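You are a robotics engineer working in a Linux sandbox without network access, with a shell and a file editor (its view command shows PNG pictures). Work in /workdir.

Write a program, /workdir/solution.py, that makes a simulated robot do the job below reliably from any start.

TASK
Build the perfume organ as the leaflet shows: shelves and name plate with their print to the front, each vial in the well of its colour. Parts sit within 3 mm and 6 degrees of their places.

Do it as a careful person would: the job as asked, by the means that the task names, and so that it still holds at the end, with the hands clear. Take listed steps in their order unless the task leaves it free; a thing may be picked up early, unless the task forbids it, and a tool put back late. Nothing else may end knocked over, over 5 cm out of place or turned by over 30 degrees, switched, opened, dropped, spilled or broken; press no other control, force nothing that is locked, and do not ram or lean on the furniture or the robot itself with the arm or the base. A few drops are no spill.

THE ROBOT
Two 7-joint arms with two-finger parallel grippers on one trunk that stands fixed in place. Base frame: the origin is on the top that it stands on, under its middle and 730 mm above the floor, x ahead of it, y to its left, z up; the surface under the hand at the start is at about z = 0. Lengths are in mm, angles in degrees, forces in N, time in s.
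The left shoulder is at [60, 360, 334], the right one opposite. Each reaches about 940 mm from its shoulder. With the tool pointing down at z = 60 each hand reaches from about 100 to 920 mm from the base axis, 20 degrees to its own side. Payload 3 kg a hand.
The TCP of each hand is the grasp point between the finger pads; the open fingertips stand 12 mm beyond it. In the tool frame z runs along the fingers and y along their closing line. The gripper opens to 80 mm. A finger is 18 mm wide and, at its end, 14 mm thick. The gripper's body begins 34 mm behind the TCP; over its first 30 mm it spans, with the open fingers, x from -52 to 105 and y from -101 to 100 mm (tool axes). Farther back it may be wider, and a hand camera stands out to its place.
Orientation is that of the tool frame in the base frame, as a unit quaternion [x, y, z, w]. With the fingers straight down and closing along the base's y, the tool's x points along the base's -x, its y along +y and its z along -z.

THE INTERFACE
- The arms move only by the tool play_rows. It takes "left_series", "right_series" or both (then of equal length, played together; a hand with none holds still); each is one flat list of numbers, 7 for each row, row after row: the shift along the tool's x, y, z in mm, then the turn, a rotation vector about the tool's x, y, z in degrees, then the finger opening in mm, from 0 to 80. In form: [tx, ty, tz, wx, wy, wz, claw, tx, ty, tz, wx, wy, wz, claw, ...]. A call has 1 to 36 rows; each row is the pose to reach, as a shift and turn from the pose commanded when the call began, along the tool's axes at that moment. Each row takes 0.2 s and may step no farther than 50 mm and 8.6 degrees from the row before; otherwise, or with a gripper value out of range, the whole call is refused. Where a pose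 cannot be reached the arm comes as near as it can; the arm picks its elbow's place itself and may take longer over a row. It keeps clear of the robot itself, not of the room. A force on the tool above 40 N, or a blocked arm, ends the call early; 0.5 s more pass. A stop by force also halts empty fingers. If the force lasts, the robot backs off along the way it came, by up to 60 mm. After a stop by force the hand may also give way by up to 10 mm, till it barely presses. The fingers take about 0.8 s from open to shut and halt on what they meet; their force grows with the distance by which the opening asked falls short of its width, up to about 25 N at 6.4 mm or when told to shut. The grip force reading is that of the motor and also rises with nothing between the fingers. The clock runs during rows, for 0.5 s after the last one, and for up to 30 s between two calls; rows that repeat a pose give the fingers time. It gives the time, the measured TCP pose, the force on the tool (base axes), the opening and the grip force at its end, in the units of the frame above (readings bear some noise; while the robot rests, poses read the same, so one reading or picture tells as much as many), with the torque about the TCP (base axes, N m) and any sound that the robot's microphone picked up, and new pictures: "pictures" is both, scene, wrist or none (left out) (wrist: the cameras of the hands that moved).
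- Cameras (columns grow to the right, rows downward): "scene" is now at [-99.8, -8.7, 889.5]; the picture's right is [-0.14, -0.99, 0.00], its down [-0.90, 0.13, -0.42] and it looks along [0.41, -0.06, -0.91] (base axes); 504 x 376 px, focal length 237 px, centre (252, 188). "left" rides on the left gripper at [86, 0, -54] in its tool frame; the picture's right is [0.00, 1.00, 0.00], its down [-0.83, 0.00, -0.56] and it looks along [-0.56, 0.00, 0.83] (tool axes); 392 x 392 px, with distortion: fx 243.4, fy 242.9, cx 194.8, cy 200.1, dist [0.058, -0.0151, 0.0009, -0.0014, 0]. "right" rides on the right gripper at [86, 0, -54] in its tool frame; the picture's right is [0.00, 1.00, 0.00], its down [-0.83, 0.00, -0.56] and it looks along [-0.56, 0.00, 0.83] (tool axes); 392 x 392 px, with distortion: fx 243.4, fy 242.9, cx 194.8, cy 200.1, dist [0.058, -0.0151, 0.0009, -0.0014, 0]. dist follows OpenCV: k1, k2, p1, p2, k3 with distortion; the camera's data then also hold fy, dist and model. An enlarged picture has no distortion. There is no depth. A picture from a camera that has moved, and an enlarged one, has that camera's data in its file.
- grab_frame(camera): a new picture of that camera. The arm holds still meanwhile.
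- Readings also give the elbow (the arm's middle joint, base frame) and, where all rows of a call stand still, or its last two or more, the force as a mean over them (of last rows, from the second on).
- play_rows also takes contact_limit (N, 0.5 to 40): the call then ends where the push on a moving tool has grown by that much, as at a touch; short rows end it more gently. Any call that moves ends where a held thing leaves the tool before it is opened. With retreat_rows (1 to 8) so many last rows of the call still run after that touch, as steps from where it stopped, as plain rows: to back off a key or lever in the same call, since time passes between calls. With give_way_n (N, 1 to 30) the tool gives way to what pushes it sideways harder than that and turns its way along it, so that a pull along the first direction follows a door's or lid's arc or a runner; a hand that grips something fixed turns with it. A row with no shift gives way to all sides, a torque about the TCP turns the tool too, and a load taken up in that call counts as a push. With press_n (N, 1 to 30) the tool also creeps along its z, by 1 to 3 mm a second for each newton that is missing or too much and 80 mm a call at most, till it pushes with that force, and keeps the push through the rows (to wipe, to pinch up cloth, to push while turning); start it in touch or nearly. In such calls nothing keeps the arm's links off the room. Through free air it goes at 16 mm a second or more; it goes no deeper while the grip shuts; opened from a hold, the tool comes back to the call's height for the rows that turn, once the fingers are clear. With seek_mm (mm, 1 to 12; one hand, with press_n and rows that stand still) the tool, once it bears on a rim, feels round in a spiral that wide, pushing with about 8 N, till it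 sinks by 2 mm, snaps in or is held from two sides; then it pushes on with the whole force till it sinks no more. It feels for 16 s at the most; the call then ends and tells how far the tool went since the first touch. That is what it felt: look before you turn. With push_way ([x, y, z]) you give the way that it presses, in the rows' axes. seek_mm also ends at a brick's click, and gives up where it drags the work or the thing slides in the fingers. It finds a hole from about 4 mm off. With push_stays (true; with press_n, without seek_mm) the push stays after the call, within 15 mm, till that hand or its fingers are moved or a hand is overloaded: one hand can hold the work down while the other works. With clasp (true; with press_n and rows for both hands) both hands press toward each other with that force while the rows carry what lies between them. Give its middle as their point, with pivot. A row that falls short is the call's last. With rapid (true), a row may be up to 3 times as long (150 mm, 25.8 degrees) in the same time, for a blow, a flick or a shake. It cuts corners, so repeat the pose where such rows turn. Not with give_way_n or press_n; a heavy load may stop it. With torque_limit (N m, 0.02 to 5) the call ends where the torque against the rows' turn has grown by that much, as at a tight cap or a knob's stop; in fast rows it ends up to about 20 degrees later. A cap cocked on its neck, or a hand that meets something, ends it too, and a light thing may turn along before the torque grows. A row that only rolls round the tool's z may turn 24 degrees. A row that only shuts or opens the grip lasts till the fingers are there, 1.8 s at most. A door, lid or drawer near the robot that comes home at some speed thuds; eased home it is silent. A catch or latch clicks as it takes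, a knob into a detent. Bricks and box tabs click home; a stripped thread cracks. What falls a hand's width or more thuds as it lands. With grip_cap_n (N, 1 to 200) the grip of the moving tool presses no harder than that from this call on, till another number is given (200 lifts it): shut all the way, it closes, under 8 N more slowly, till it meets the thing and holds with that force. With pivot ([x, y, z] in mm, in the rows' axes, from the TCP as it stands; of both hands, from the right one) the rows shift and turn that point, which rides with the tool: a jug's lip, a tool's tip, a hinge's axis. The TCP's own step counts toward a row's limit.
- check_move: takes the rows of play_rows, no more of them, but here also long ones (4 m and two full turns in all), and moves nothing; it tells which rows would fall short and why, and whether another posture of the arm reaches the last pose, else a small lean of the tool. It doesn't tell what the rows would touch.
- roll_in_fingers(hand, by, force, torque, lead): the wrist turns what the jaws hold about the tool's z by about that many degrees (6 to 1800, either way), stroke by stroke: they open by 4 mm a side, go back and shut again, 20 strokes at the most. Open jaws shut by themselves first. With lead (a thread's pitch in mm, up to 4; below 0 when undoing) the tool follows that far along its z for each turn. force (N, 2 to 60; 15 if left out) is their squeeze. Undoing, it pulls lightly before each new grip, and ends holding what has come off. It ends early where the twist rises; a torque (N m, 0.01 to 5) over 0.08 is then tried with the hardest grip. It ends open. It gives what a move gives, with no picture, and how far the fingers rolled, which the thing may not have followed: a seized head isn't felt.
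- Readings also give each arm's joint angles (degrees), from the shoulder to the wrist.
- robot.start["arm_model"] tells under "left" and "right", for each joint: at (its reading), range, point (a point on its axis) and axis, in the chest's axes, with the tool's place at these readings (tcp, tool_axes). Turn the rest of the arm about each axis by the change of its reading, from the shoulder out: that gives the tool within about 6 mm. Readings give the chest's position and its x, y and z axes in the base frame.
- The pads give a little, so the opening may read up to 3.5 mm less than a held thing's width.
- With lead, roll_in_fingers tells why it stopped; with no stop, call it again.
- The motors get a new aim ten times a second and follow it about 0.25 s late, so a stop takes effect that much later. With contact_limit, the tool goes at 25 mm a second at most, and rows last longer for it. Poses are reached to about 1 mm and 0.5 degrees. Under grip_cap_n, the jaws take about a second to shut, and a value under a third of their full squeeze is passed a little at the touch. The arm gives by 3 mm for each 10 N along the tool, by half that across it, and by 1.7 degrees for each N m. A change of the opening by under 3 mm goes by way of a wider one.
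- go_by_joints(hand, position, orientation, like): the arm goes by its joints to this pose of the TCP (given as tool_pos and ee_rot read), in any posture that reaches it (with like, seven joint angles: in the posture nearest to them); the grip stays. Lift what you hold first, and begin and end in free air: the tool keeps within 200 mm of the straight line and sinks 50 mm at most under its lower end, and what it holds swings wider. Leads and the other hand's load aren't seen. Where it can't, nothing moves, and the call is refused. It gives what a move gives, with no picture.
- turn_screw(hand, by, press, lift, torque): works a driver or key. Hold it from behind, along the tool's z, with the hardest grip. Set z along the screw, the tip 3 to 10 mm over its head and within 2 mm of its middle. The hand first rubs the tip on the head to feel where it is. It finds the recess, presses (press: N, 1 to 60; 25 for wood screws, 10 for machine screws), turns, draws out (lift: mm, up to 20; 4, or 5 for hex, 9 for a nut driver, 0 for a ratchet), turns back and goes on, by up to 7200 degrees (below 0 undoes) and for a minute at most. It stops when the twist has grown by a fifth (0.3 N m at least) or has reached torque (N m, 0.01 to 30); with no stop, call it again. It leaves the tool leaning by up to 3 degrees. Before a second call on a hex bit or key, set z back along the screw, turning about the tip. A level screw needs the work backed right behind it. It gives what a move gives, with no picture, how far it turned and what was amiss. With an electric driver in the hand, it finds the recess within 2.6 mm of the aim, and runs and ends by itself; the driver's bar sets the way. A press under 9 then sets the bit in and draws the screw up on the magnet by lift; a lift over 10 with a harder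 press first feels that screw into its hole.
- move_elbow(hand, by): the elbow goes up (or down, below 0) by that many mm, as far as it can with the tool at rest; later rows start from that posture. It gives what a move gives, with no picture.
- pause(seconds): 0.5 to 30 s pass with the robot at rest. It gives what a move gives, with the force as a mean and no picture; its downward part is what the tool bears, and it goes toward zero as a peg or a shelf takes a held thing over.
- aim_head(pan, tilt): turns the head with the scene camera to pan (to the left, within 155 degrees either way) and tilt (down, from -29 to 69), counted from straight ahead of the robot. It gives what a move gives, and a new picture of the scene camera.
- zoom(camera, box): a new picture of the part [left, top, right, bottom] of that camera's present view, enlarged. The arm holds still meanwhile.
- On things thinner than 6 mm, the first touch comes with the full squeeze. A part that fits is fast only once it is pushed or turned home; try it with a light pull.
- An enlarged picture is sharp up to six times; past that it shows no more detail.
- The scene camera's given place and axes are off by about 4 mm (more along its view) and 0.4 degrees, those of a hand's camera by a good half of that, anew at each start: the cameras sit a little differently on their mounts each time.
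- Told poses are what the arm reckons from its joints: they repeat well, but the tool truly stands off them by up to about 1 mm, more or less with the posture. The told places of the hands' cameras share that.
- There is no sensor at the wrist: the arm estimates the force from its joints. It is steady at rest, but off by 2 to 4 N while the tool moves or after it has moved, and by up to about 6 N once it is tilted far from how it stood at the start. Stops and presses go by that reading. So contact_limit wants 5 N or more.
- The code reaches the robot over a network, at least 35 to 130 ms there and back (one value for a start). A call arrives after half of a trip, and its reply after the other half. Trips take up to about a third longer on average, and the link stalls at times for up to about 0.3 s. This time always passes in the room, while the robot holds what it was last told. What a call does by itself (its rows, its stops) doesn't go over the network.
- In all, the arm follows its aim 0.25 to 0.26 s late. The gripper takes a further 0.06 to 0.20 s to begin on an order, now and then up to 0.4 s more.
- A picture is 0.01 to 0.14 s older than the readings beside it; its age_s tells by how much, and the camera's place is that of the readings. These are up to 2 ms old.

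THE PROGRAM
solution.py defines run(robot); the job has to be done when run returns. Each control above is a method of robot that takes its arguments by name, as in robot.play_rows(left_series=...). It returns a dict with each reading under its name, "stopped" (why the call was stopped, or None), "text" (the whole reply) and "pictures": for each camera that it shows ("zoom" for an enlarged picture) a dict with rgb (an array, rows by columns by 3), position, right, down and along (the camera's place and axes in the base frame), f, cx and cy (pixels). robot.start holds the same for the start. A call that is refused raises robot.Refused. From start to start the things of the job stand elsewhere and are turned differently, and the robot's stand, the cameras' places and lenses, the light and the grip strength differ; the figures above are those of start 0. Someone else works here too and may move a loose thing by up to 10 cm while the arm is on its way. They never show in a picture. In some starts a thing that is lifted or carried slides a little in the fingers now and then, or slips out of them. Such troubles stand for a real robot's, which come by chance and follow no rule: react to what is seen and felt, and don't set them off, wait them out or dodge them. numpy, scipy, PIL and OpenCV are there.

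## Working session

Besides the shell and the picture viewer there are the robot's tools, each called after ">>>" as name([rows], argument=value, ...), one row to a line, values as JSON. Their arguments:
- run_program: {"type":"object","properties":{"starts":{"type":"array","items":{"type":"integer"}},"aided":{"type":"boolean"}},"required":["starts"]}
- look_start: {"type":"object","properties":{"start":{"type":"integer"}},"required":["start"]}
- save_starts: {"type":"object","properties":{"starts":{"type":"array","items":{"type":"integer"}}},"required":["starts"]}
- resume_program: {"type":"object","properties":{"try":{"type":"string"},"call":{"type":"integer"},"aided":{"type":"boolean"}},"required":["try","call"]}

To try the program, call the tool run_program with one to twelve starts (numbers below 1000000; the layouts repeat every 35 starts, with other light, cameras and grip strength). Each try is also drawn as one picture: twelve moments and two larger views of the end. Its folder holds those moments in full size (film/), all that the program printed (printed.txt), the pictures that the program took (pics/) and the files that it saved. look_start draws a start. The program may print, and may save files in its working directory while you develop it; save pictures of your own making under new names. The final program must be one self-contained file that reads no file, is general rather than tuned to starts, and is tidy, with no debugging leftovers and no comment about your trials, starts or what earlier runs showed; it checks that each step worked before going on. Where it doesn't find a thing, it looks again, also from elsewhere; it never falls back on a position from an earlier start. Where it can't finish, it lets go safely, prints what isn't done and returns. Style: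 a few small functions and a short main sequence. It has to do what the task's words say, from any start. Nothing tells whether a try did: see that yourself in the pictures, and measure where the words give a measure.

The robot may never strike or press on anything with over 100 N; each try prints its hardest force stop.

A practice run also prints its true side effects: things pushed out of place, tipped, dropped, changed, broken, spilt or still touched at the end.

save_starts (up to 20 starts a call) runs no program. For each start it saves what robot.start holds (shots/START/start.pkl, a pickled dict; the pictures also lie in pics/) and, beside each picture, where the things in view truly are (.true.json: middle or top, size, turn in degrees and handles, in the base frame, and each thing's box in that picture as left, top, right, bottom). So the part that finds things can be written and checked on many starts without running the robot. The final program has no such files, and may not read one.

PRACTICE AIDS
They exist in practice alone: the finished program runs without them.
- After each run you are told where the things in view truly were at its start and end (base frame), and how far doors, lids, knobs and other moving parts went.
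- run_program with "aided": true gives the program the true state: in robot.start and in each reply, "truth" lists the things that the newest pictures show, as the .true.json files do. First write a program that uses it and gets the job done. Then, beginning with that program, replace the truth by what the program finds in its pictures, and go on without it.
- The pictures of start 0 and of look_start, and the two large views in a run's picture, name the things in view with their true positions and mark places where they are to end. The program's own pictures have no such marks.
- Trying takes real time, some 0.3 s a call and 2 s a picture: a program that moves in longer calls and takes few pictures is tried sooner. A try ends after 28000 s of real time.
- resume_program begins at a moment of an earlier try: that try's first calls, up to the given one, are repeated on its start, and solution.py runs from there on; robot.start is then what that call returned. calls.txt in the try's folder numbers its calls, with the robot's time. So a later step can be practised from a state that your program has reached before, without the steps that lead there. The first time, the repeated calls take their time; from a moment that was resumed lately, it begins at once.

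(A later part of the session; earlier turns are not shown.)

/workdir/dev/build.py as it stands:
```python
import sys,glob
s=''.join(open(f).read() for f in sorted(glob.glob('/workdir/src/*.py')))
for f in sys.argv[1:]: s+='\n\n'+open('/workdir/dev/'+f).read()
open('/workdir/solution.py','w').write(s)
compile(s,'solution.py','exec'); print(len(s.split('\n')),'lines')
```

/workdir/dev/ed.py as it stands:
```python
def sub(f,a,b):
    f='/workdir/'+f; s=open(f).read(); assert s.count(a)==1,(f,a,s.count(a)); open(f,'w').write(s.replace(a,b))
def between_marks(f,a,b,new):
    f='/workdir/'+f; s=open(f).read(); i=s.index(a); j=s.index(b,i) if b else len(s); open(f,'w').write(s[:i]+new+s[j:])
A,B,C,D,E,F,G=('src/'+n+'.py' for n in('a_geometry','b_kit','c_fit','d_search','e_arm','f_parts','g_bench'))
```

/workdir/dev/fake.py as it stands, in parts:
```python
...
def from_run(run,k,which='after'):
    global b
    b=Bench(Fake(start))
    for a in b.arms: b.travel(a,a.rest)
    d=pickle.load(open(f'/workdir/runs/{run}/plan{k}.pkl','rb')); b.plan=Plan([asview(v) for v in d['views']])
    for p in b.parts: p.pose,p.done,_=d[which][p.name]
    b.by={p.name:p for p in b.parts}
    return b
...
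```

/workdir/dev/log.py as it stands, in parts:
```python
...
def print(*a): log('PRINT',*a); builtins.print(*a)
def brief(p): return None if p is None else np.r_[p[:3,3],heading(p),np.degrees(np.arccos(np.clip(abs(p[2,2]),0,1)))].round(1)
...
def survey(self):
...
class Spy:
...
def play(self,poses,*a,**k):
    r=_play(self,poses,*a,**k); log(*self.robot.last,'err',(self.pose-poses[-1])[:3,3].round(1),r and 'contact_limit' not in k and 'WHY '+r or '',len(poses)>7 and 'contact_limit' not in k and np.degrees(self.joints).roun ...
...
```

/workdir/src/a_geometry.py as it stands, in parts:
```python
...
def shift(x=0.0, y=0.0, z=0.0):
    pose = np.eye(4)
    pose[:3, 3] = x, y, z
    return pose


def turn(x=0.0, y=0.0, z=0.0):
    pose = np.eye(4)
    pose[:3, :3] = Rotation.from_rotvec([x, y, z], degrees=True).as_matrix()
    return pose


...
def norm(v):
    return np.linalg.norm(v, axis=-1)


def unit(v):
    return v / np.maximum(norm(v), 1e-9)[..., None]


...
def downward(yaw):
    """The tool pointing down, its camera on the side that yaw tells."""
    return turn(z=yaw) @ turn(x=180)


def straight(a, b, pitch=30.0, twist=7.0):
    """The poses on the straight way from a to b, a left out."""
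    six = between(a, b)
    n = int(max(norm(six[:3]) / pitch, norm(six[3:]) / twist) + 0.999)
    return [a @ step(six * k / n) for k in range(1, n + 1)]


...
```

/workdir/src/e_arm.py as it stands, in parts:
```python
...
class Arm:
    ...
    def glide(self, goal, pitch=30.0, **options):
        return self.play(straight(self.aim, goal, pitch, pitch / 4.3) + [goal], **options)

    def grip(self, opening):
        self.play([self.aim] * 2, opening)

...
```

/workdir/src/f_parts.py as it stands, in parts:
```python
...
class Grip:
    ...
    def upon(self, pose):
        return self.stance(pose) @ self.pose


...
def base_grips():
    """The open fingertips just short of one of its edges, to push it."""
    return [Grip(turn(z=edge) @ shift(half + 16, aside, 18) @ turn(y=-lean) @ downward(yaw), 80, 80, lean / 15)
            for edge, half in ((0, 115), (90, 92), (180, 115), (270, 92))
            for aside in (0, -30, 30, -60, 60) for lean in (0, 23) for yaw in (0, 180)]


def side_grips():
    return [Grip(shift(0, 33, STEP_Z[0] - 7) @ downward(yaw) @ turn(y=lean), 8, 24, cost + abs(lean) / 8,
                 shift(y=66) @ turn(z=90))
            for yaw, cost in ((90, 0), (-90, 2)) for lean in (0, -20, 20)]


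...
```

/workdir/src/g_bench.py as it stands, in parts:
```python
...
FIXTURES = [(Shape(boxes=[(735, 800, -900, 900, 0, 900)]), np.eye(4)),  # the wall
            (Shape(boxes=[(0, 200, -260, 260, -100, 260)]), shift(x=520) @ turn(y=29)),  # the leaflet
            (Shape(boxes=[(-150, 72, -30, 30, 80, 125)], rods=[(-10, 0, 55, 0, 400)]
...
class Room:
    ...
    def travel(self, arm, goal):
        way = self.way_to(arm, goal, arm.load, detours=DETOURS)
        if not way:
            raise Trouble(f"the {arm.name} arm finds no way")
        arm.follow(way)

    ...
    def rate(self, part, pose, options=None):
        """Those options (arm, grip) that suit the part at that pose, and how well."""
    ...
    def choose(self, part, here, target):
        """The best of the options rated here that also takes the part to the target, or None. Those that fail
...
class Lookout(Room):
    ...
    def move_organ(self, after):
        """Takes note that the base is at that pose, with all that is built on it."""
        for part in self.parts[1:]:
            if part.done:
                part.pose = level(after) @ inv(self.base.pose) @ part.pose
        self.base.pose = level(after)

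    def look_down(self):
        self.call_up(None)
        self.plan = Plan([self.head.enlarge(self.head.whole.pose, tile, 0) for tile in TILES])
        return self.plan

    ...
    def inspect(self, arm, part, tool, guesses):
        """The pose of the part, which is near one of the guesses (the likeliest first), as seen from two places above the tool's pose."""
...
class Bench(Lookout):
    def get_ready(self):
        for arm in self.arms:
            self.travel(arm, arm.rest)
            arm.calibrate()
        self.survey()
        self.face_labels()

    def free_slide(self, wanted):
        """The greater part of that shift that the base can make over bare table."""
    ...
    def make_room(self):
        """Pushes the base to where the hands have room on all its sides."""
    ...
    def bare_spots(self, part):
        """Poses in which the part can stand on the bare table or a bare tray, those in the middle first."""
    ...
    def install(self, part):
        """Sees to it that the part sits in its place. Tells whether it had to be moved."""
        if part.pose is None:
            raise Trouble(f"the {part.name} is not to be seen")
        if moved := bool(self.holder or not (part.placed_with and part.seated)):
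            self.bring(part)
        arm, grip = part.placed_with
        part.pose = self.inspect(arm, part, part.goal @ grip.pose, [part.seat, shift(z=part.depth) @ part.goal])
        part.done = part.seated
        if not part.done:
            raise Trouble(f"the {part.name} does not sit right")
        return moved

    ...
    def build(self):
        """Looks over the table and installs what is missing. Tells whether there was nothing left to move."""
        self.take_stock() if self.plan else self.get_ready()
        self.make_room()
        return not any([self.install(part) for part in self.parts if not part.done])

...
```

```bash
cd /workdir/dev && cat > e31.py <<'E'
from ed import *
between_marks(F,"def base_grips():","def side_grips():",'''def base_grips():
    """The open fingertips just above its top, the hand leaning the way that it is to drag."""
    return [Grip(turn(z=way) @ shift(ahead, 0, BASE_TOP + 20) @ turn(y=lean) @ downward(yaw), 80, 80, (lean - ahead) / 30)
            for way in range(0, 360, 90) for ahead in (50, 0, -50) for lean in (22, 35) for yaw in (0, 180)]


''')
between_marks(G,"    def make_room(","    def bare_spots(",'''    def make_room(self):
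        """Drags the base to where the hands have room on all its sides."""
        base, pose = self.base, self.base.pose
        wanted = 340 - 40 * pose[1, 0] - pose[0, 3]
        if abs(wanted) < 45 or self.holder:
            return
        slide = max((self.free_slide(wanted * np.array([1, slope, 0])) for slope in (0, -0.15, 0.15)), key=lambda s: abs(s[0]))
        grips = [grip for grip in base.grips if unit(grip.upon(pose)[:2, 2]) @ unit(slide[:2]) < -0.7]
        options = self.rate(base, pose, itertools.product(self.arms, grips))
        if norm(slide) > 30 and (choice := self.choose(base, options, shift(*slide) @ pose)):
            self.drag(*choice, slide)
            self.survey()
            if norm((base.pose - pose)[:3, 3]) > 20:
                self.make_room()

    def drag(self, arm, grip, slide):
        self.travel(arm, grip.upon(self.base.pose) @ shift(z=-45))
        if not arm.glide(grip.upon(self.base.pose), 4, contact_limit=7):
            arm.glide(shift(z=-12) @ arm.aim, 1, contact_limit=6)
            arm.glide(shift(z=-2.5) @ arm.aim, 1)
            arm.glide(shift(*slide) @ arm.aim, 3, contact_limit=25)
        arm.glide(shift(z=20) @ arm.aim, 5)

''')
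E
python3 e31.py; cat > m_drag.py <<'E'
def run(robot):
    b=Bench(Spy(robot)); b.get_ready(); b.make_room(); builtins.print(brief(b.base.pose))
E
cd .. && python3 dev/build.py log.py m_drag.py
```

```text
1342 lines
```

>>> run_program(starts=[5,6])

```text
start 5: the program ran to its end; ended at 79 s after 33 calls; force stops 0; side effects: none; picture: runs/031_start5/film.png
truly, at the start (base frame, mm): organ base middle [414.0, -9.0, 8.0], turned 95.0 degrees; stepped side middle [364.0, -341.0, 52.0], turned -92.0 degrees; stepped side middle [362.0, -387.0, 52.0], turned -92.0 degrees; green organ shelf middle [348.0, 265.0, 20.0], turned -90.0 degrees; black essence vial middle [440.0, -241.0, 43.0], turned -92.0 degrees; red essence vial middle [299.0, -180.0, 43.0], turned -92.0 degrees; blue essence vial middle [366.0, -293.0, 43.0], turned -92.0 degrees; pink organ shelf middle [418.0, 265.0, 20.0], turned -90.0 degrees; pink essence vial middle [443.0, -186.0, 43.0], turned -92.0 degrees; purple essence vial middle [294.0, -290.0, 43.0], turned -92.0 degrees; white essence vial middle [368.0, -238.0, 43.0], turned -92.0 degrees; cream organ shelf middle [218.0, 265.0, 8.0], turned -92.0 degrees; yellow essence vial middle [371.0, -183.0, 43.0], turned -92.0 degrees; orange essence vial middle [438.0, -296.0, 43.0], turned -92.0 degrees; green essence vial middle [296.0, -235.0, 43.0], turned -92.0 degrees; name plate middle [488.0, 265.0, 21.0], turned -90.0 degrees
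truly, at the end (base frame, mm): organ base middle [411.0, -9.0, 8.0], turned 95.0 degrees; stepped side middle [364.0, -341.0, 52.0], turned -92.0 degrees; stepped side middle [362.0, -387.0, 52.0], turned -92.0 degrees; green organ shelf middle [348.0, 265.0, 20.0], turned -90.0 degrees; black essence vial middle [440.0, -241.0, 43.0], turned -92.0 degrees; red essence vial middle [299.0, -180.0, 43.0], turned -92.0 degrees; blue essence vial middle [366.0, -293.0, 43.0], turned -92.0 degrees; pink organ shelf middle [418.0, 265.0, 20.0], turned -90.0 degrees; pink essence vial middle [443.0, -186.0, 43.0], turned -92.0 degrees; purple essence vial middle [294.0, -290.0, 43.0], turned -92.0 degrees; white essence vial middle [368.0, -238.0, 43.0], turned -92.0 degrees; cream organ shelf middle [218.0, 265.0, 8.0], turned -92.0 degrees; yellow essence vial middle [371.0, -183.0, 43.0], turned -92.0 degrees; orange essence vial middle [438.0, -296.0, 43.0], turned -92.0 degrees; green essence vial middle [296.0, -235.0, 43.0], turned -92.0 degrees; name plate middle [488.0, 265.0, 21.0], turned -90.0 degrees
[410.7  -9.3  -1.5  95.7   0. ]

start 6: the program ran to its end; ended at 79 s after 31 calls; force stops 0; side effects: none; picture: runs/031_start6/film.png
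truly, at the start (base frame, mm): organ base middle [211.0, 8.0, 8.0], turned -82.0 degrees; stepped side middle [355.0, -333.0, 52.0], turned -88.0 degrees; stepped side middle [357.0, -379.0, 52.0], turned -88.0 degrees; green organ shelf middle [328.0, 299.0, 20.0], turned -81.0 degrees; black essence vial middle [423.0, -227.0, 43.0], turned -88.0 degrees; red essence vial middle [277.0, -178.0, 43.0], turned -88.0 degrees; blue essence vial middle [353.0, -285.0, 43.0], turned -88.0 degrees; pink organ shelf middle [390.0, 348.0, 20.0], turned -86.0 degrees; pink essence vial middle [421.0, -172.0, 43.0], turned -88.0 degrees; purple essence vial middle [281.0, -288.0, 43.0], turned -88.0 degrees; white essence vial middle [351.0, -230.0, 43.0], turned -88.0 degrees; cream organ shelf middle [259.0, 288.0, 20.0], turned -81.0 degrees; yellow essence vial middle [349.0, -175.0, 43.0], turned -88.0 degrees; orange essence vial middle [425.0, -282.0, 43.0], turned -88.0 degrees; green essence vial middle [279.0, -233.0, 43.0], turned -88.0 degrees; name plate middle [467.0, 321.0, 21.0], turned -81.0 degrees
truly, at the end (base frame, mm): organ base middle [212.0, 8.0, 8.0], turned -82.0 degrees; stepped side middle [355.0, -333.0, 52.0], turned -88.0 degrees; stepped side middle [357.0, -379.0, 52.0], turned -88.0 degrees; green organ shelf middle [328.0, 299.0, 20.0], turned -81.0 degrees; black essence vial middle [423.0, -227.0, 43.0], turned -88.0 degrees; red essence vial middle [277.0, -178.0, 43.0], turned -88.0 degrees; blue essence vial middle [353.0, -285.0, 43.0], turned -88.0 degrees; pink organ shelf middle [390.0, 348.0, 20.0], turned -86.0 degrees; pink essence vial middle [421.0, -172.0, 43.0], turned -88.0 degrees; purple essence vial middle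 [281.0, -288.0, 43.0], turned -88.0 degrees; white essence vial middle [351.0, -230.0, 43.0], turned -88.0 degrees; cream organ shelf middle [259.0, 288.0, 20.0], turned -81.0 degrees; yellow essence vial middle [349.0, -175.0, 43.0], turned -88.0 degrees; orange essence vial middle [425.0, -282.0, 43.0], turned -88.0 degrees; green essence vial middle [279.0, -233.0, 43.0], turned -88.0 degrees; name plate middle [467.0, 321.0, 21.0], turned -81.0 degrees
[214.8  12.6   0.9 -81.8   0. ]
```

```bash
cd /workdir && for s in 5 6; do grep -v seen runs/031_start$s/log.txt | tail -n 14 | cut -c1-250; echo; done
```

```text
   7    6 #3     l 22  [219.4, 799.6, 420.3] gap 79.9 F [0.6, -1.0, 1.3]  err [-0.6 -0.4  0.3]  [-31, -21, -34, 123, -12, 74, 0]
   8    8 #4     l 2  [219.5, 799.6, 420.3] gap 69.9 F [0.6, -1.3, 1.7]  err [-0.2 -0.2  0.2]  
  15   12 #8     r 20  [220.0, -800.9, 420.1] gap 79.9 F [0.4, -0.2, 1.4]  err [ 0.  -0.9  0.1]  [-33, -20, -33, 123, -11, 74, -1]
  16   14 #9     r 2  [220.4, -800.8, 420.1] gap 69.9 F [-1.0, -0.7, 1.8]  err [ 0.4 -0.3  0.1]  
  18   14 #11 survey 1
  82   53 #20     l 13  [345.9, -16.5, 76.9] gap 79.9 F [0.4, 1.6, 1.2]  err [ 1.7 -0.5  0.7]  [40, 17, 11, 141, -69, 23, -59]
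  85   56 #21     l 13 {'contact_limit': 7} [360.7, -14.3, 35.1] gap 79.9 F [1.5, 0.8, 0.2]  err [-0.3 -0.   0.6]  
  88   58 #22     l 13 {'contact_limit': 6} [360.5, -14.5, 30.7] gap 79.9 F [-0.8, -0.1, 1.4] stopped in row 7 (left hand): touch err [-0.3 -0.2  7.9]  
  89   60 #23     l 4  [360.5, -14.5, 30.7] gap 79.9 F [-0.5, 1.4, 7.4]  err [0.  0.  2.5]  
  99   69 #25     l 2 {'contact_limit': 25} [250.0, -14.1, 31.1] gap 79.9 F [0.1, 1.5, 0.2]  err [0.  0.4 0.4]  
 100   70 #26     l 5  [249.5, -14.4, 50.9] gap 79.9 F [0.1, 0.4, -1.5]  err [-0.5 -0.1 -0. ]  
 100   70 #26 survey 2
 109   79 #29     l 13  [220.8, 799.8, 420.6] gap 79.9 F [1.2, 0.0, 1.1]  err [ 0.8 -0.2  0.6]  [-28, -21, -36, 123, -13, 74, 1]

   7    6 #3     l 23  [219.7, 799.9, 419.3] gap 79.9 F [2.0, 1.8, -2.3]  err [-0.3 -0.1 -0.7]  [-33, -20, -32, 123, -11, 74, -1]
   9    8 #4     l 2  [220.1, 799.8, 419.3] gap 69.9 F [1.8, 1.0, -2.6]  err [ 0.2 -0.2 -0.3]  
  15   12 #8     r 19  [219.0, -799.6, 420.2] gap 79.9 F [2.1, 0.4, 0.1]  err [-1.   0.4  0.2]  [-33, -20, -32, 123, -11, 74, -1]
  17   14 #9     r 2  [219.3, -799.5, 420.2] gap 69.9 F [1.8, 0.3, -0.2]  err [-0.2  0.3  0.1]  
  19   14 #11 survey 1
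  81   51 #19     l 28  [282.5, 22.1, 79.2] gap 79.9 F [1.0, 1.8, -1.4]  err [ 1.5 -0.   0.6]  [24, 14, 26, 147, 23, 35, 39]
  84   54 #20     l 13 {'contact_limit': 7} [264.6, 19.9, 36.6] gap 79.9 F [1.0, 0.3, -1.0]  err [ 0.3  0.2 -0.3]  
  86   56 #21     l 13 {'contact_limit': 6} [265.0, 19.9, 30.9] gap 79.9 F [0.1, 0.5, -0.3] stopped in row 8 (left hand): touch err [0.5 0.1 6.1]  
  88   58 #22     l 4  [265.0, 19.8, 30.6] gap 79.9 F [-0.8, 0.3, 4.6]  err [ 0.  -0.1  2.2]  
 102   70 #24     l 20 {'contact_limit': 25} [429.8, 20.3, 30.2] gap 79.9 F [-0.2, 0.6, -1.1]  err [ 0.   0.5 -0.4]  
 103   72 #25     l 5  [430.7, 19.8, 50.3] gap 79.9 F [0.1, 0.8, -1.9]  err [ 0.9 -0.3 -0.1]  
 103   72 #25 survey 2
 110   79 #27     l 30  [223.0, 800.5, 420.1] gap 79.9 F [1.5, 1.0, -1.0]  err [3.  0.5 0.1]  [-32, -20, -33, 123, -11, 74, -1]
```

```bash
cd /workdir/dev && cat > e32.py <<'E'
from ed import *
sub(G,"""            arm.glide(shift(z=-2.5) @ arm.aim, 1)
            arm.glide(shift(*slide) @ arm.aim, 3, contact_limit=25)
""","""            pressed = shift(z=-4.5) @ arm.aim
            arm.play([pressed] * 2 + straight(pressed, shift(*slide) @ pressed, 4), contact_limit=30)
""")
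E
python3 e32.py; cd .. && python3 dev/build.py log.py m_drag.py
```

```text
1342 lines
```

>>> run_program(starts=[5,6])

```text
start 5: the program ran to its end; ended at 74 s after 31 calls; force stops 0; side effects: none; picture: runs/032_start5/film.png
truly, at the start (base frame, mm): organ base middle [414.0, -9.0, 8.0], turned 95.0 degrees; stepped side middle [364.0, -341.0, 52.0], turned -92.0 degrees; stepped side middle [362.0, -387.0, 52.0], turned -92.0 degrees; green organ shelf middle [348.0, 265.0, 20.0], turned -90.0 degrees; black essence vial middle [440.0, -241.0, 43.0], turned -92.0 degrees; red essence vial middle [299.0, -180.0, 43.0], turned -92.0 degrees; blue essence vial middle [366.0, -293.0, 43.0], turned -92.0 degrees; pink organ shelf middle [418.0, 265.0, 20.0], turned -90.0 degrees; pink essence vial middle [443.0, -186.0, 43.0], turned -92.0 degrees; purple essence vial middle [294.0, -290.0, 43.0], turned -92.0 degrees; white essence vial middle [368.0, -238.0, 43.0], turned -92.0 degrees; cream organ shelf middle [218.0, 265.0, 8.0], turned -92.0 degrees; yellow essence vial middle [371.0, -183.0, 43.0], turned -92.0 degrees; orange essence vial middle [438.0, -296.0, 43.0], turned -92.0 degrees; green essence vial middle [296.0, -235.0, 43.0], turned -92.0 degrees; name plate middle [488.0, 265.0, 21.0], turned -90.0 degrees
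truly, at the end (base frame, mm): organ base middle [314.0, -17.0, 8.0], turned 96.0 degrees; stepped side middle [364.0, -341.0, 52.0], turned -92.0 degrees; stepped side middle [362.0, -387.0, 52.0], turned -92.0 degrees; green organ shelf middle [348.0, 265.0, 20.0], turned -90.0 degrees; black essence vial middle [440.0, -241.0, 43.0], turned -92.0 degrees; red essence vial middle [299.0, -180.0, 43.0], turned -92.0 degrees; blue essence vial middle [366.0, -293.0, 43.0], turned -92.0 degrees; pink organ shelf middle [418.0, 265.0, 20.0], turned -90.0 degrees; pink essence vial middle [443.0, -186.0, 43.0], turned -92.0 degrees; purple essence vial middle [294.0, -290.0, 43.0], turned -92.0 degrees; white essence vial middle [368.0, -238.0, 43.0], turned -92.0 degrees; cream organ shelf middle [218.0, 265.0, 8.0], turned -92.0 degrees; yellow essence vial middle [371.0, -183.0, 43.0], turned -92.0 degrees; orange essence vial middle [438.0, -296.0, 43.0], turned -92.0 degrees; green essence vial middle [296.0, -235.0, 43.0], turned -92.0 degrees; name plate middle [488.0, 265.0, 21.0], turned -90.0 degrees
[311.1 -17.6  -1.7  96.    0. ]

start 6: the program ran to its end; ended at 66 s after 29 calls; force stops 1, the hardest at 40 N; side effects: none; picture: runs/032_start6/film.png
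truly, at the start (base frame, mm): organ base middle [211.0, 8.0, 8.0], turned -82.0 degrees; stepped side middle [355.0, -333.0, 52.0], turned -88.0 degrees; stepped side middle [357.0, -379.0, 52.0], turned -88.0 degrees; green organ shelf middle [328.0, 299.0, 20.0], turned -81.0 degrees; black essence vial middle [423.0, -227.0, 43.0], turned -88.0 degrees; red essence vial middle [277.0, -178.0, 43.0], turned -88.0 degrees; blue essence vial middle [353.0, -285.0, 43.0], turned -88.0 degrees; pink organ shelf middle [390.0, 348.0, 20.0], turned -86.0 degrees; pink essence vial middle [421.0, -172.0, 43.0], turned -88.0 degrees; purple essence vial middle [281.0, -288.0, 43.0], turned -88.0 degrees; white essence vial middle [351.0, -230.0, 43.0], turned -88.0 degrees; cream organ shelf middle [259.0, 288.0, 20.0], turned -81.0 degrees; yellow essence vial middle [349.0, -175.0, 43.0], turned -88.0 degrees; orange essence vial middle [425.0, -282.0, 43.0], turned -88.0 degrees; green essence vial middle [279.0, -233.0, 43.0], turned -88.0 degrees; name plate middle [467.0, 321.0, 21.0], turned -81.0 degrees
truly, at the end (base frame, mm): organ base middle [211.0, 8.0, 8.0], turned -82.0 degrees; stepped side middle [355.0, -333.0, 52.0], turned -88.0 degrees; stepped side middle [357.0, -379.0, 52.0], turned -88.0 degrees; green organ shelf middle [328.0, 299.0, 20.0], turned -81.0 degrees; black essence vial middle [423.0, -227.0, 43.0], turned -88.0 degrees; red essence vial middle [277.0, -178.0, 43.0], turned -88.0 degrees; blue essence vial middle [353.0, -285.0, 43.0], turned -88.0 degrees; pink organ shelf middle [390.0, 348.0, 20.0], turned -86.0 degrees; pink essence vial middle [421.0, -172.0, 43.0], turned -88.0 degrees; purple essence vial middle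 [281.0, -288.0, 43.0], turned -88.0 degrees; white essence vial middle [351.0, -230.0, 43.0], turned -88.0 degrees; cream organ shelf middle [259.0, 288.0, 20.0], turned -81.0 degrees; yellow essence vial middle [349.0, -175.0, 43.0], turned -88.0 degrees; orange essence vial middle [425.0, -282.0, 43.0], turned -88.0 degrees; green essence vial middle [279.0, -233.0, 43.0], turned -88.0 degrees; name plate middle [467.0, 321.0, 21.0], turned -81.0 degrees
[214.8  12.6   0.9 -81.8   0. ]
```

```bash
cd /workdir && for s in 5 6; do grep -v seen runs/032_start$s/log.txt | tail -n +6 | cut -c1-250; echo; done
```

```text
  88   55 #20     l 13  [343.3, -15.8, 76.5] gap 79.9 F [0.3, 0.1, 1.1]  err [-0.9  0.2  0.3]  [41, 17, 11, 142, -69, 23, -58]
  92   58 #21     l 13 {'contact_limit': 7} [360.5, -13.6, 34.8] gap 79.9 F [-1.4, 0.0, 2.6]  err [-0.5  0.7  0.3]  
  94   60 #22     l 13 {'contact_limit': 6} [360.7, -14.0, 30.7] gap 79.9 F [-0.8, -0.7, 1.2] stopped in row 7 (left hand): touch err [-0.  -0.1  8. ]  
  98   63 #23     l 30 {'contact_limit': 30} [339.3, -13.5, 30.7] gap 79.9 F [0.3, 0.3, 2.1] stopped in row 10 (left hand): touch err [89.1  0.5  4.5]  
 100   65 #24     l 5  [339.0, -13.9, 50.3] gap 79.9 F [-0.2, -0.4, 0.2]  err [-0.3 -0.4 -0.4]  
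 100   65 #24 survey 2
 110   73 #27     l 13  [221.0, 799.8, 420.6] gap 79.9 F [-0.2, -0.5, 1.2]  err [ 1.  -0.2  0.6]  [-32, -20, -33, 123, -11, 74, -1]
 144   73 #31   NOTE base [311.1 -17.6  -1.7  96.    0. ] True

  84   51 #19     l 28  [280.5, 22.6, 76.5] gap 79.9 F [1.0, 1.7, -1.8]  err [-0.5  0.5 -2.1]  [25, 14, 26, 147, 23, 35, 39]
  87   54 #20     l 12 {'contact_limit': 7} [264.6, 19.9, 37.1] gap 79.9 F [0.9, 0.8, -0.7]  err [0.3 0.2 0.2]  
  90   56 #21     l 13 {'contact_limit': 6} [264.7, 19.9, 30.5] gap 79.9 F [-0.1, 1.1, -0.9] stopped in row 10 (left hand): touch err [0.2 0.1 5.5]  
  93   58 #22     l 36 {'contact_limit': 30} [267.0, 19.1, 30.8] gap 79.9 F [1.1, 1.1, 0.1] stopped in row 5 (left hand): the force on the tool passed its limit at 40 N (the readings are from after the stop); the commanded pose is now the measured on
  95   59 #23     l 5  [266.7, 19.6, 50.1] gap 79.9 F [0.9, 0.0, -2.4]  err [-0.3  0.5 -0.7]  
  95   59 #23 survey 2
 102   66 #25     l 29  [219.6, 800.3, 419.4] gap 79.9 F [2.2, 0.5, -1.4]  err [-0.4  0.3 -0.6]  [-33, -20, -32, 123, -11, 74, -1]
```

View /workdir/runs/032_start5/film.png

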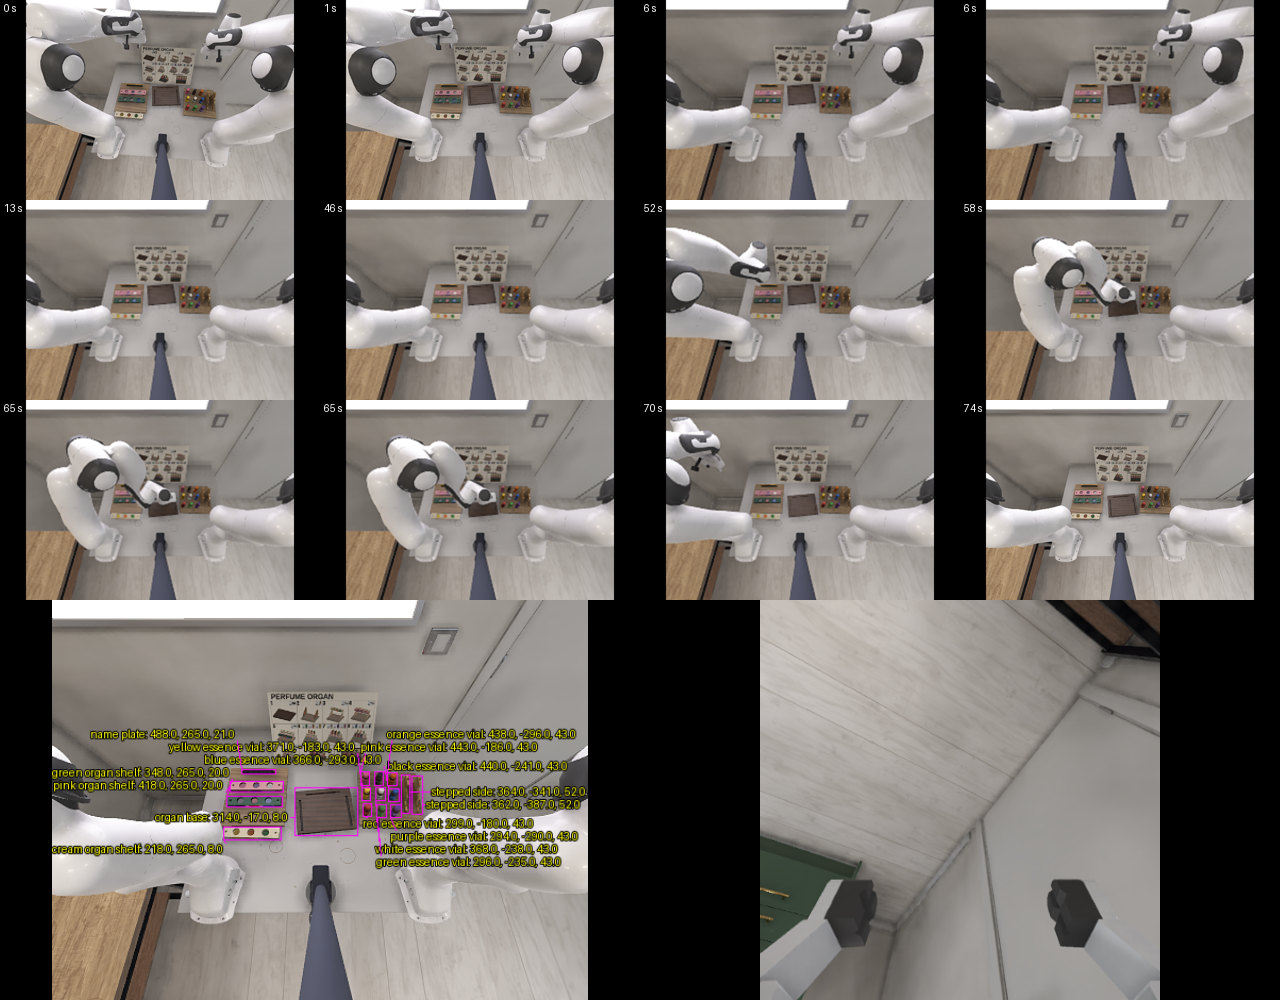

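```bash
cd /workdir && cat runs/032_start5/calls.txt | tail -14 | cut -c1-200; ls runs/032_start5/film; cat runs/032_start5/printed.txt | tail -5 | cut -c1-300
```

```text
18 46.5 s check_move
19 51.7 s play_rows
20 55.0 s play_rows
21 58.2 s play_rows
22 60.3 s play_rows
23 63.0 s play_rows
24 64.6 s play_rows
25 64.8 s check_move
26 70.0 s play_rows
27 73.2 s play_rows
28 73.3 s zoom
29 73.4 s zoom
30 73.5 s zoom
31 73.6 s zoom
00_0s.png
01_1s.png
02_6s.png
03_6s.png
04_13s.png
05_46s.png
06_52s.png
07_58s.png
08_65s.png
09_65s.png
10_70s.png
11_74s.png
[311.1 -17.6  -1.7  96.    0. ]
```

```bash
cd /workdir && python3 -c "
import cv2,numpy as np
ims=[cv2.imread('runs/032_start5/film/'+n) for n in ('06_52s.png','07_58s.png','08_65s.png','11_74s.png')]
print(ims[0].shape)
h,w=ims[0].shape[:2]
cv2.imwrite('dev/m.png',np.hstack([cv2.resize(i[int(h*.35):int(h*.7),int(w*.38):int(w*.66)],None,fx=3,fy=3,interpolation=cv2.INTER_CUBIC) for i in ims]))"
```

```text
(400, 640, 3)
```

View /workdir/dev/m.png

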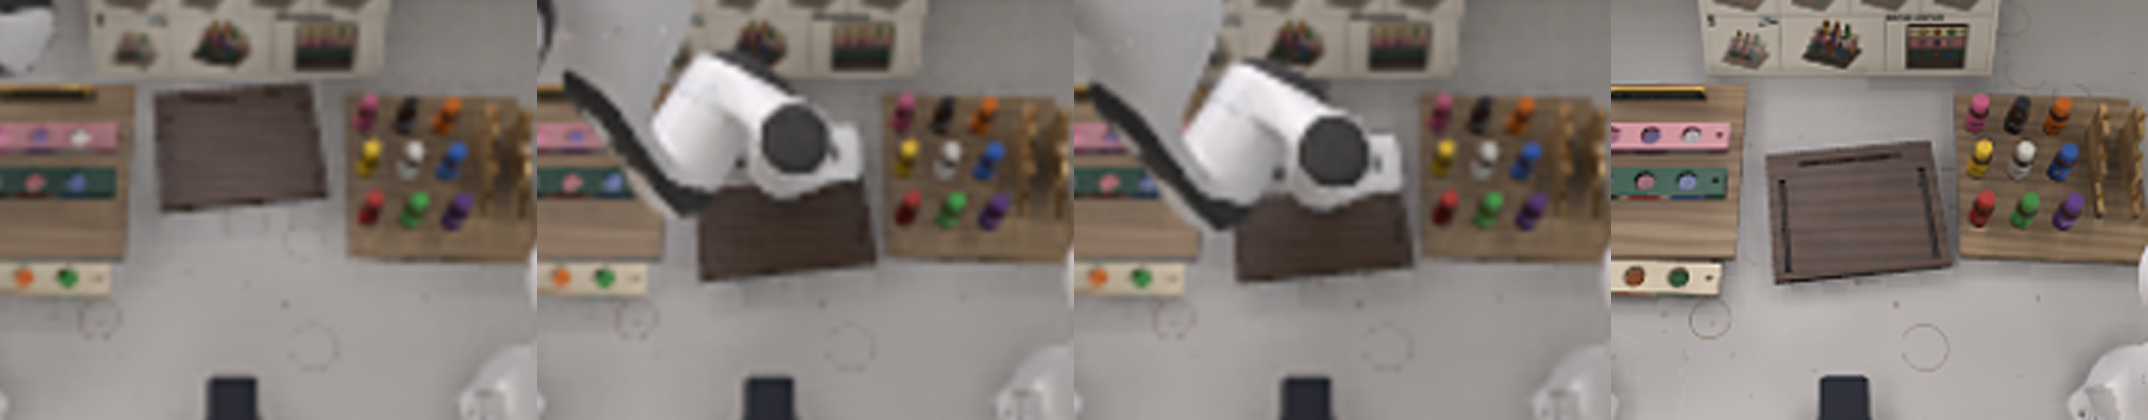

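```bash
cd /workdir && for r in 021 022 024 025 027; do echo == $r; grep -B2 -A1 "contact_limit': 25" runs/${r}_start6/log.txt | cut -c1-200; done; grep -B3 -A2 "contact_limit': 25" runs/027_start5/log.txt | cut -c1-200 | head -20
```

```text
== 021
== 022
  83   55 #26     l 8  [103.7, -6.9, 47.5] gap 79.9 F [0.6, 1.5, -0.2]  err [ 0.1 -0.7 -0.2]
  86   58 #27     l 11 {'contact_limit': 7} [103.3, -6.6, 18.2] gap 79.9 F [0.3, -0.1, -0.7]  err [-0.3 -0.4  0.5]
  94   63 #28     l 24 {'contact_limit': 25} [212.6, -7.2, 19.5] gap 79.9 F [-5.9, -0.8, 3.0]  err [-1.2 -0.8  1.6]
  95   64 #29     l 3  [206.0, -6.6, 18.2] gap 79.9 F [0.8, 0.7, -0.8]  err [ 1.4  0.6 -1.3]
== 024
  90   56 #26     l 3  [121.0, -3.9, 59.5] gap 79.9 F [-0.4, -0.5, -0.2]  err [-0.2 -0.   0.3]
  94   60 #27     l 17 {'contact_limit': 7} [103.8, -6.3, 17.7] gap 79.9 F [1.8, 1.4, -0.6]  err [ 0.1  0.  -0.1]
  97   63 #28     l 35 {'contact_limit': 25} [155.0, -6.9, 19.4] gap 79.9 F [0.0, 1.4, -1.6]  err [-118.6   -0.6    1.7]
  98   64 #29     l 3  [147.5, -6.8, 19.1] gap 79.9 F [2.2, 0.9, -1.2]  err [ 0.5  0.1 -0.3]
--
 179  116 #47     r 3  [141.6, 23.3, 63.0] gap 79.9 F [1.6, 0.0, 0.7]  err [-0.1  0.1 -0.2]
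 182  120 #48     r 16 {'contact_limit': 7} [141.3, 22.8, 18.4] gap 79.9 F [1.4, 1.2, 1.0]  err [-0.4 -0.4  0.2]
 188  124 #49     r 27 {'contact_limit': 25} [223.5, 22.6, 18.6] gap 79.9 F [0.7, 1.4, 0.8]  err [-43.7  -0.4   0.3]
 189  126 #50     r 3  [214.8, 22.9, 18.5] gap 79.9 F [3.4, 1.5, -0.5]  err [-0.7  0.3 -0.1]
== 025
== 027
 123   58 #26     l 3  [120.9, -3.5, 59.1] gap 79.9 F [0.5, 0.0, -1.2]  err [-0.3  0.5 -0.2]  
 127   61 #27     l 16 {'contact_limit': 7} [103.8, -7.2, 17.9] gap 79.9 F [0.7, 1.1, 0.8]  err [ 0.  -0.8  0.1]  
 136   69 #28     l 35 {'contact_limit': 25} [272.2, -7.4, 19.7] gap 79.9 F [-7.3, -0.6, 6.5]  err [-1.5 -0.6  1.8]  
 138   70 #29     l 3  [265.8, -6.4, 17.4] gap 79.9 F [0.9, 0.6, -0.6]  err [ 1.6  1.  -2.3]  grep: runs/025_start6/log.txt: No such file or directory
```

```bash
cd /workdir/dev && cat > e33.py <<'E'
from ed import *
between_marks(F,"def base_grips():","def side_grips():",'''def base_grips():
    """The open fingertips just short of one of its edges, to push it; the hand upright or leaning over it."""
    return [Grip(turn(z=edge) @ shift(half + off, aside, height) @ turn(y=-lean) @ downward(yaw), 80, 80, lean / 15)
            for edge, half in ((0, 115), (90, 92), (180, 115), (270, 92)) for aside in (0, -30, 30, -60, 60)
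            for off, height, lean in ((14, 19, 0), (10, 22, 23)) for yaw in (0, 180)]


''')
between_marks(G,"    def make_room(","    def bare_spots(",'''    def make_room(self):
        """Pushes the base to where the hands have room on all its sides."""
        base, pose = self.base, self.base.pose
        wanted = 340 - 40 * pose[1, 0] - pose[0, 3]
        if abs(wanted) < 45 or self.holder:
            return
        self.look_down()
        slide = max((self.free_slide(wanted * np.array([1, slope, 0])) for slope in (0, -0.15, 0.15)), key=lambda s: abs(s[0]))
        behind = {grip: aside for grip in base.grips for at in [(pose @ grip.pose - pose)[:3, 3]]
                  if at @ slide < 0 and (aside := abs(np.cross(at, unit(slide))[2])) < 75}
        rated = self.rate(base, pose, itertools.product(self.arms, behind))
        for stroke, widest in ((slide, 45), (min(45, norm(slide)) * unit(slide), 75)) if norm(slide) > 30 else ():
            options = {(arm, grip): rating - behind[grip] / 5 for (arm, grip), rating in rated.items() if behind[grip] < widest}
            if choice := self.choose(base, options, shift(*stroke) @ pose):
                self.push(*choice, stroke)
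                self.survey()
                return self.make_room() if norm((base.pose - pose)[:3, 3]) > 20 else None

    def push(self, arm, grip, slide):
        self.move_organ(self.inspect(arm, self.base, self.base.pose @ grip.pose, [self.base.pose]))
        self.travel(arm, self.base.pose @ grip.pose @ shift(z=-45))
        if not arm.glide(self.base.pose @ grip.pose, 3, contact_limit=7):
            arm.glide(shift(*slide + [0, 0, 2]) @ arm.aim, 5, contact_limit=25)
            arm.glide(shift(*-3 * unit(slide)) @ arm.aim @ shift(z=-20), 4)

''')
sub(G,"shift(x=520) @ turn(y=29))","shift(x=528) @ turn(y=29))")
sub(G,"""        if moved := bool(self.holder or not (part.placed_with and part.seated)):
""","""        if moved := bool(self.holder or not (part.placed_with and part.seated)):
            self.make_room()
""")
sub(G,"""        self.make_room()
        return not any(""","""        return not any(""")
E
python3 e33.py; cat > t31.py <<'E'
from fake import *
for run in ('027_start5','027_start6'):
    b=from_run(run,1); base,pose=b.base,b.base.pose
    wanted = 340 - 40 * pose[1, 0] - pose[0, 3]
    slide = max((b.free_slide(wanted * np.array([1, slope, 0])) for slope in (0, -0.15, 0.15)), key=lambda s: abs(s[0]))
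    behind = {grip: aside for grip in base.grips for at in [(pose @ grip.pose - pose)[:3, 3]] if at @ slide < 0 and (aside := abs(np.cross(at, unit(slide))[2])) < 75}
    rated = b.rate(base, pose, itertools.product(b.arms, behind))
    print(brief(pose),slide,[(a.name[0],base.grips.index(g),round(v),round(behind[g])) for (a,g),v in rated.items()])
E
python3 t31.py
```

```text
[410.99  -9.27  -1.94  95.73   0.     0.  ] [-110.79   -0.     -0.  ] [('l', 63, 18, 10), ('l', 71, 20, 40), ('l', 79, 20, 70), ('r', 63, 18, 10), ('r', 71, 20, 40), ('r', 79, 20, 70)]
[214.76  12.59   0.97 -81.76   0.     0.  ] [164.83   0.     0.  ] [('l', 63, 22, 15), ('l', 67, 16, 15), ('l', 71, 22, 44), ('l', 75, 11, 45), ('l', 76, 20, 75), ('l', 77, 24, 75), ('l', 78, 22, 74), ('l', 79, 22, 74), ('r', 63, 22, 15), ('r', 67, 20, 15), ('r', 71, 21, 44), ('r', 75, 20, 45), ('r', 78, 16, 74), ('r', 79, 16, 74)]
```

```bash
cd /workdir && python3 dev/build.py log.py
```

```text
1341 lines
```

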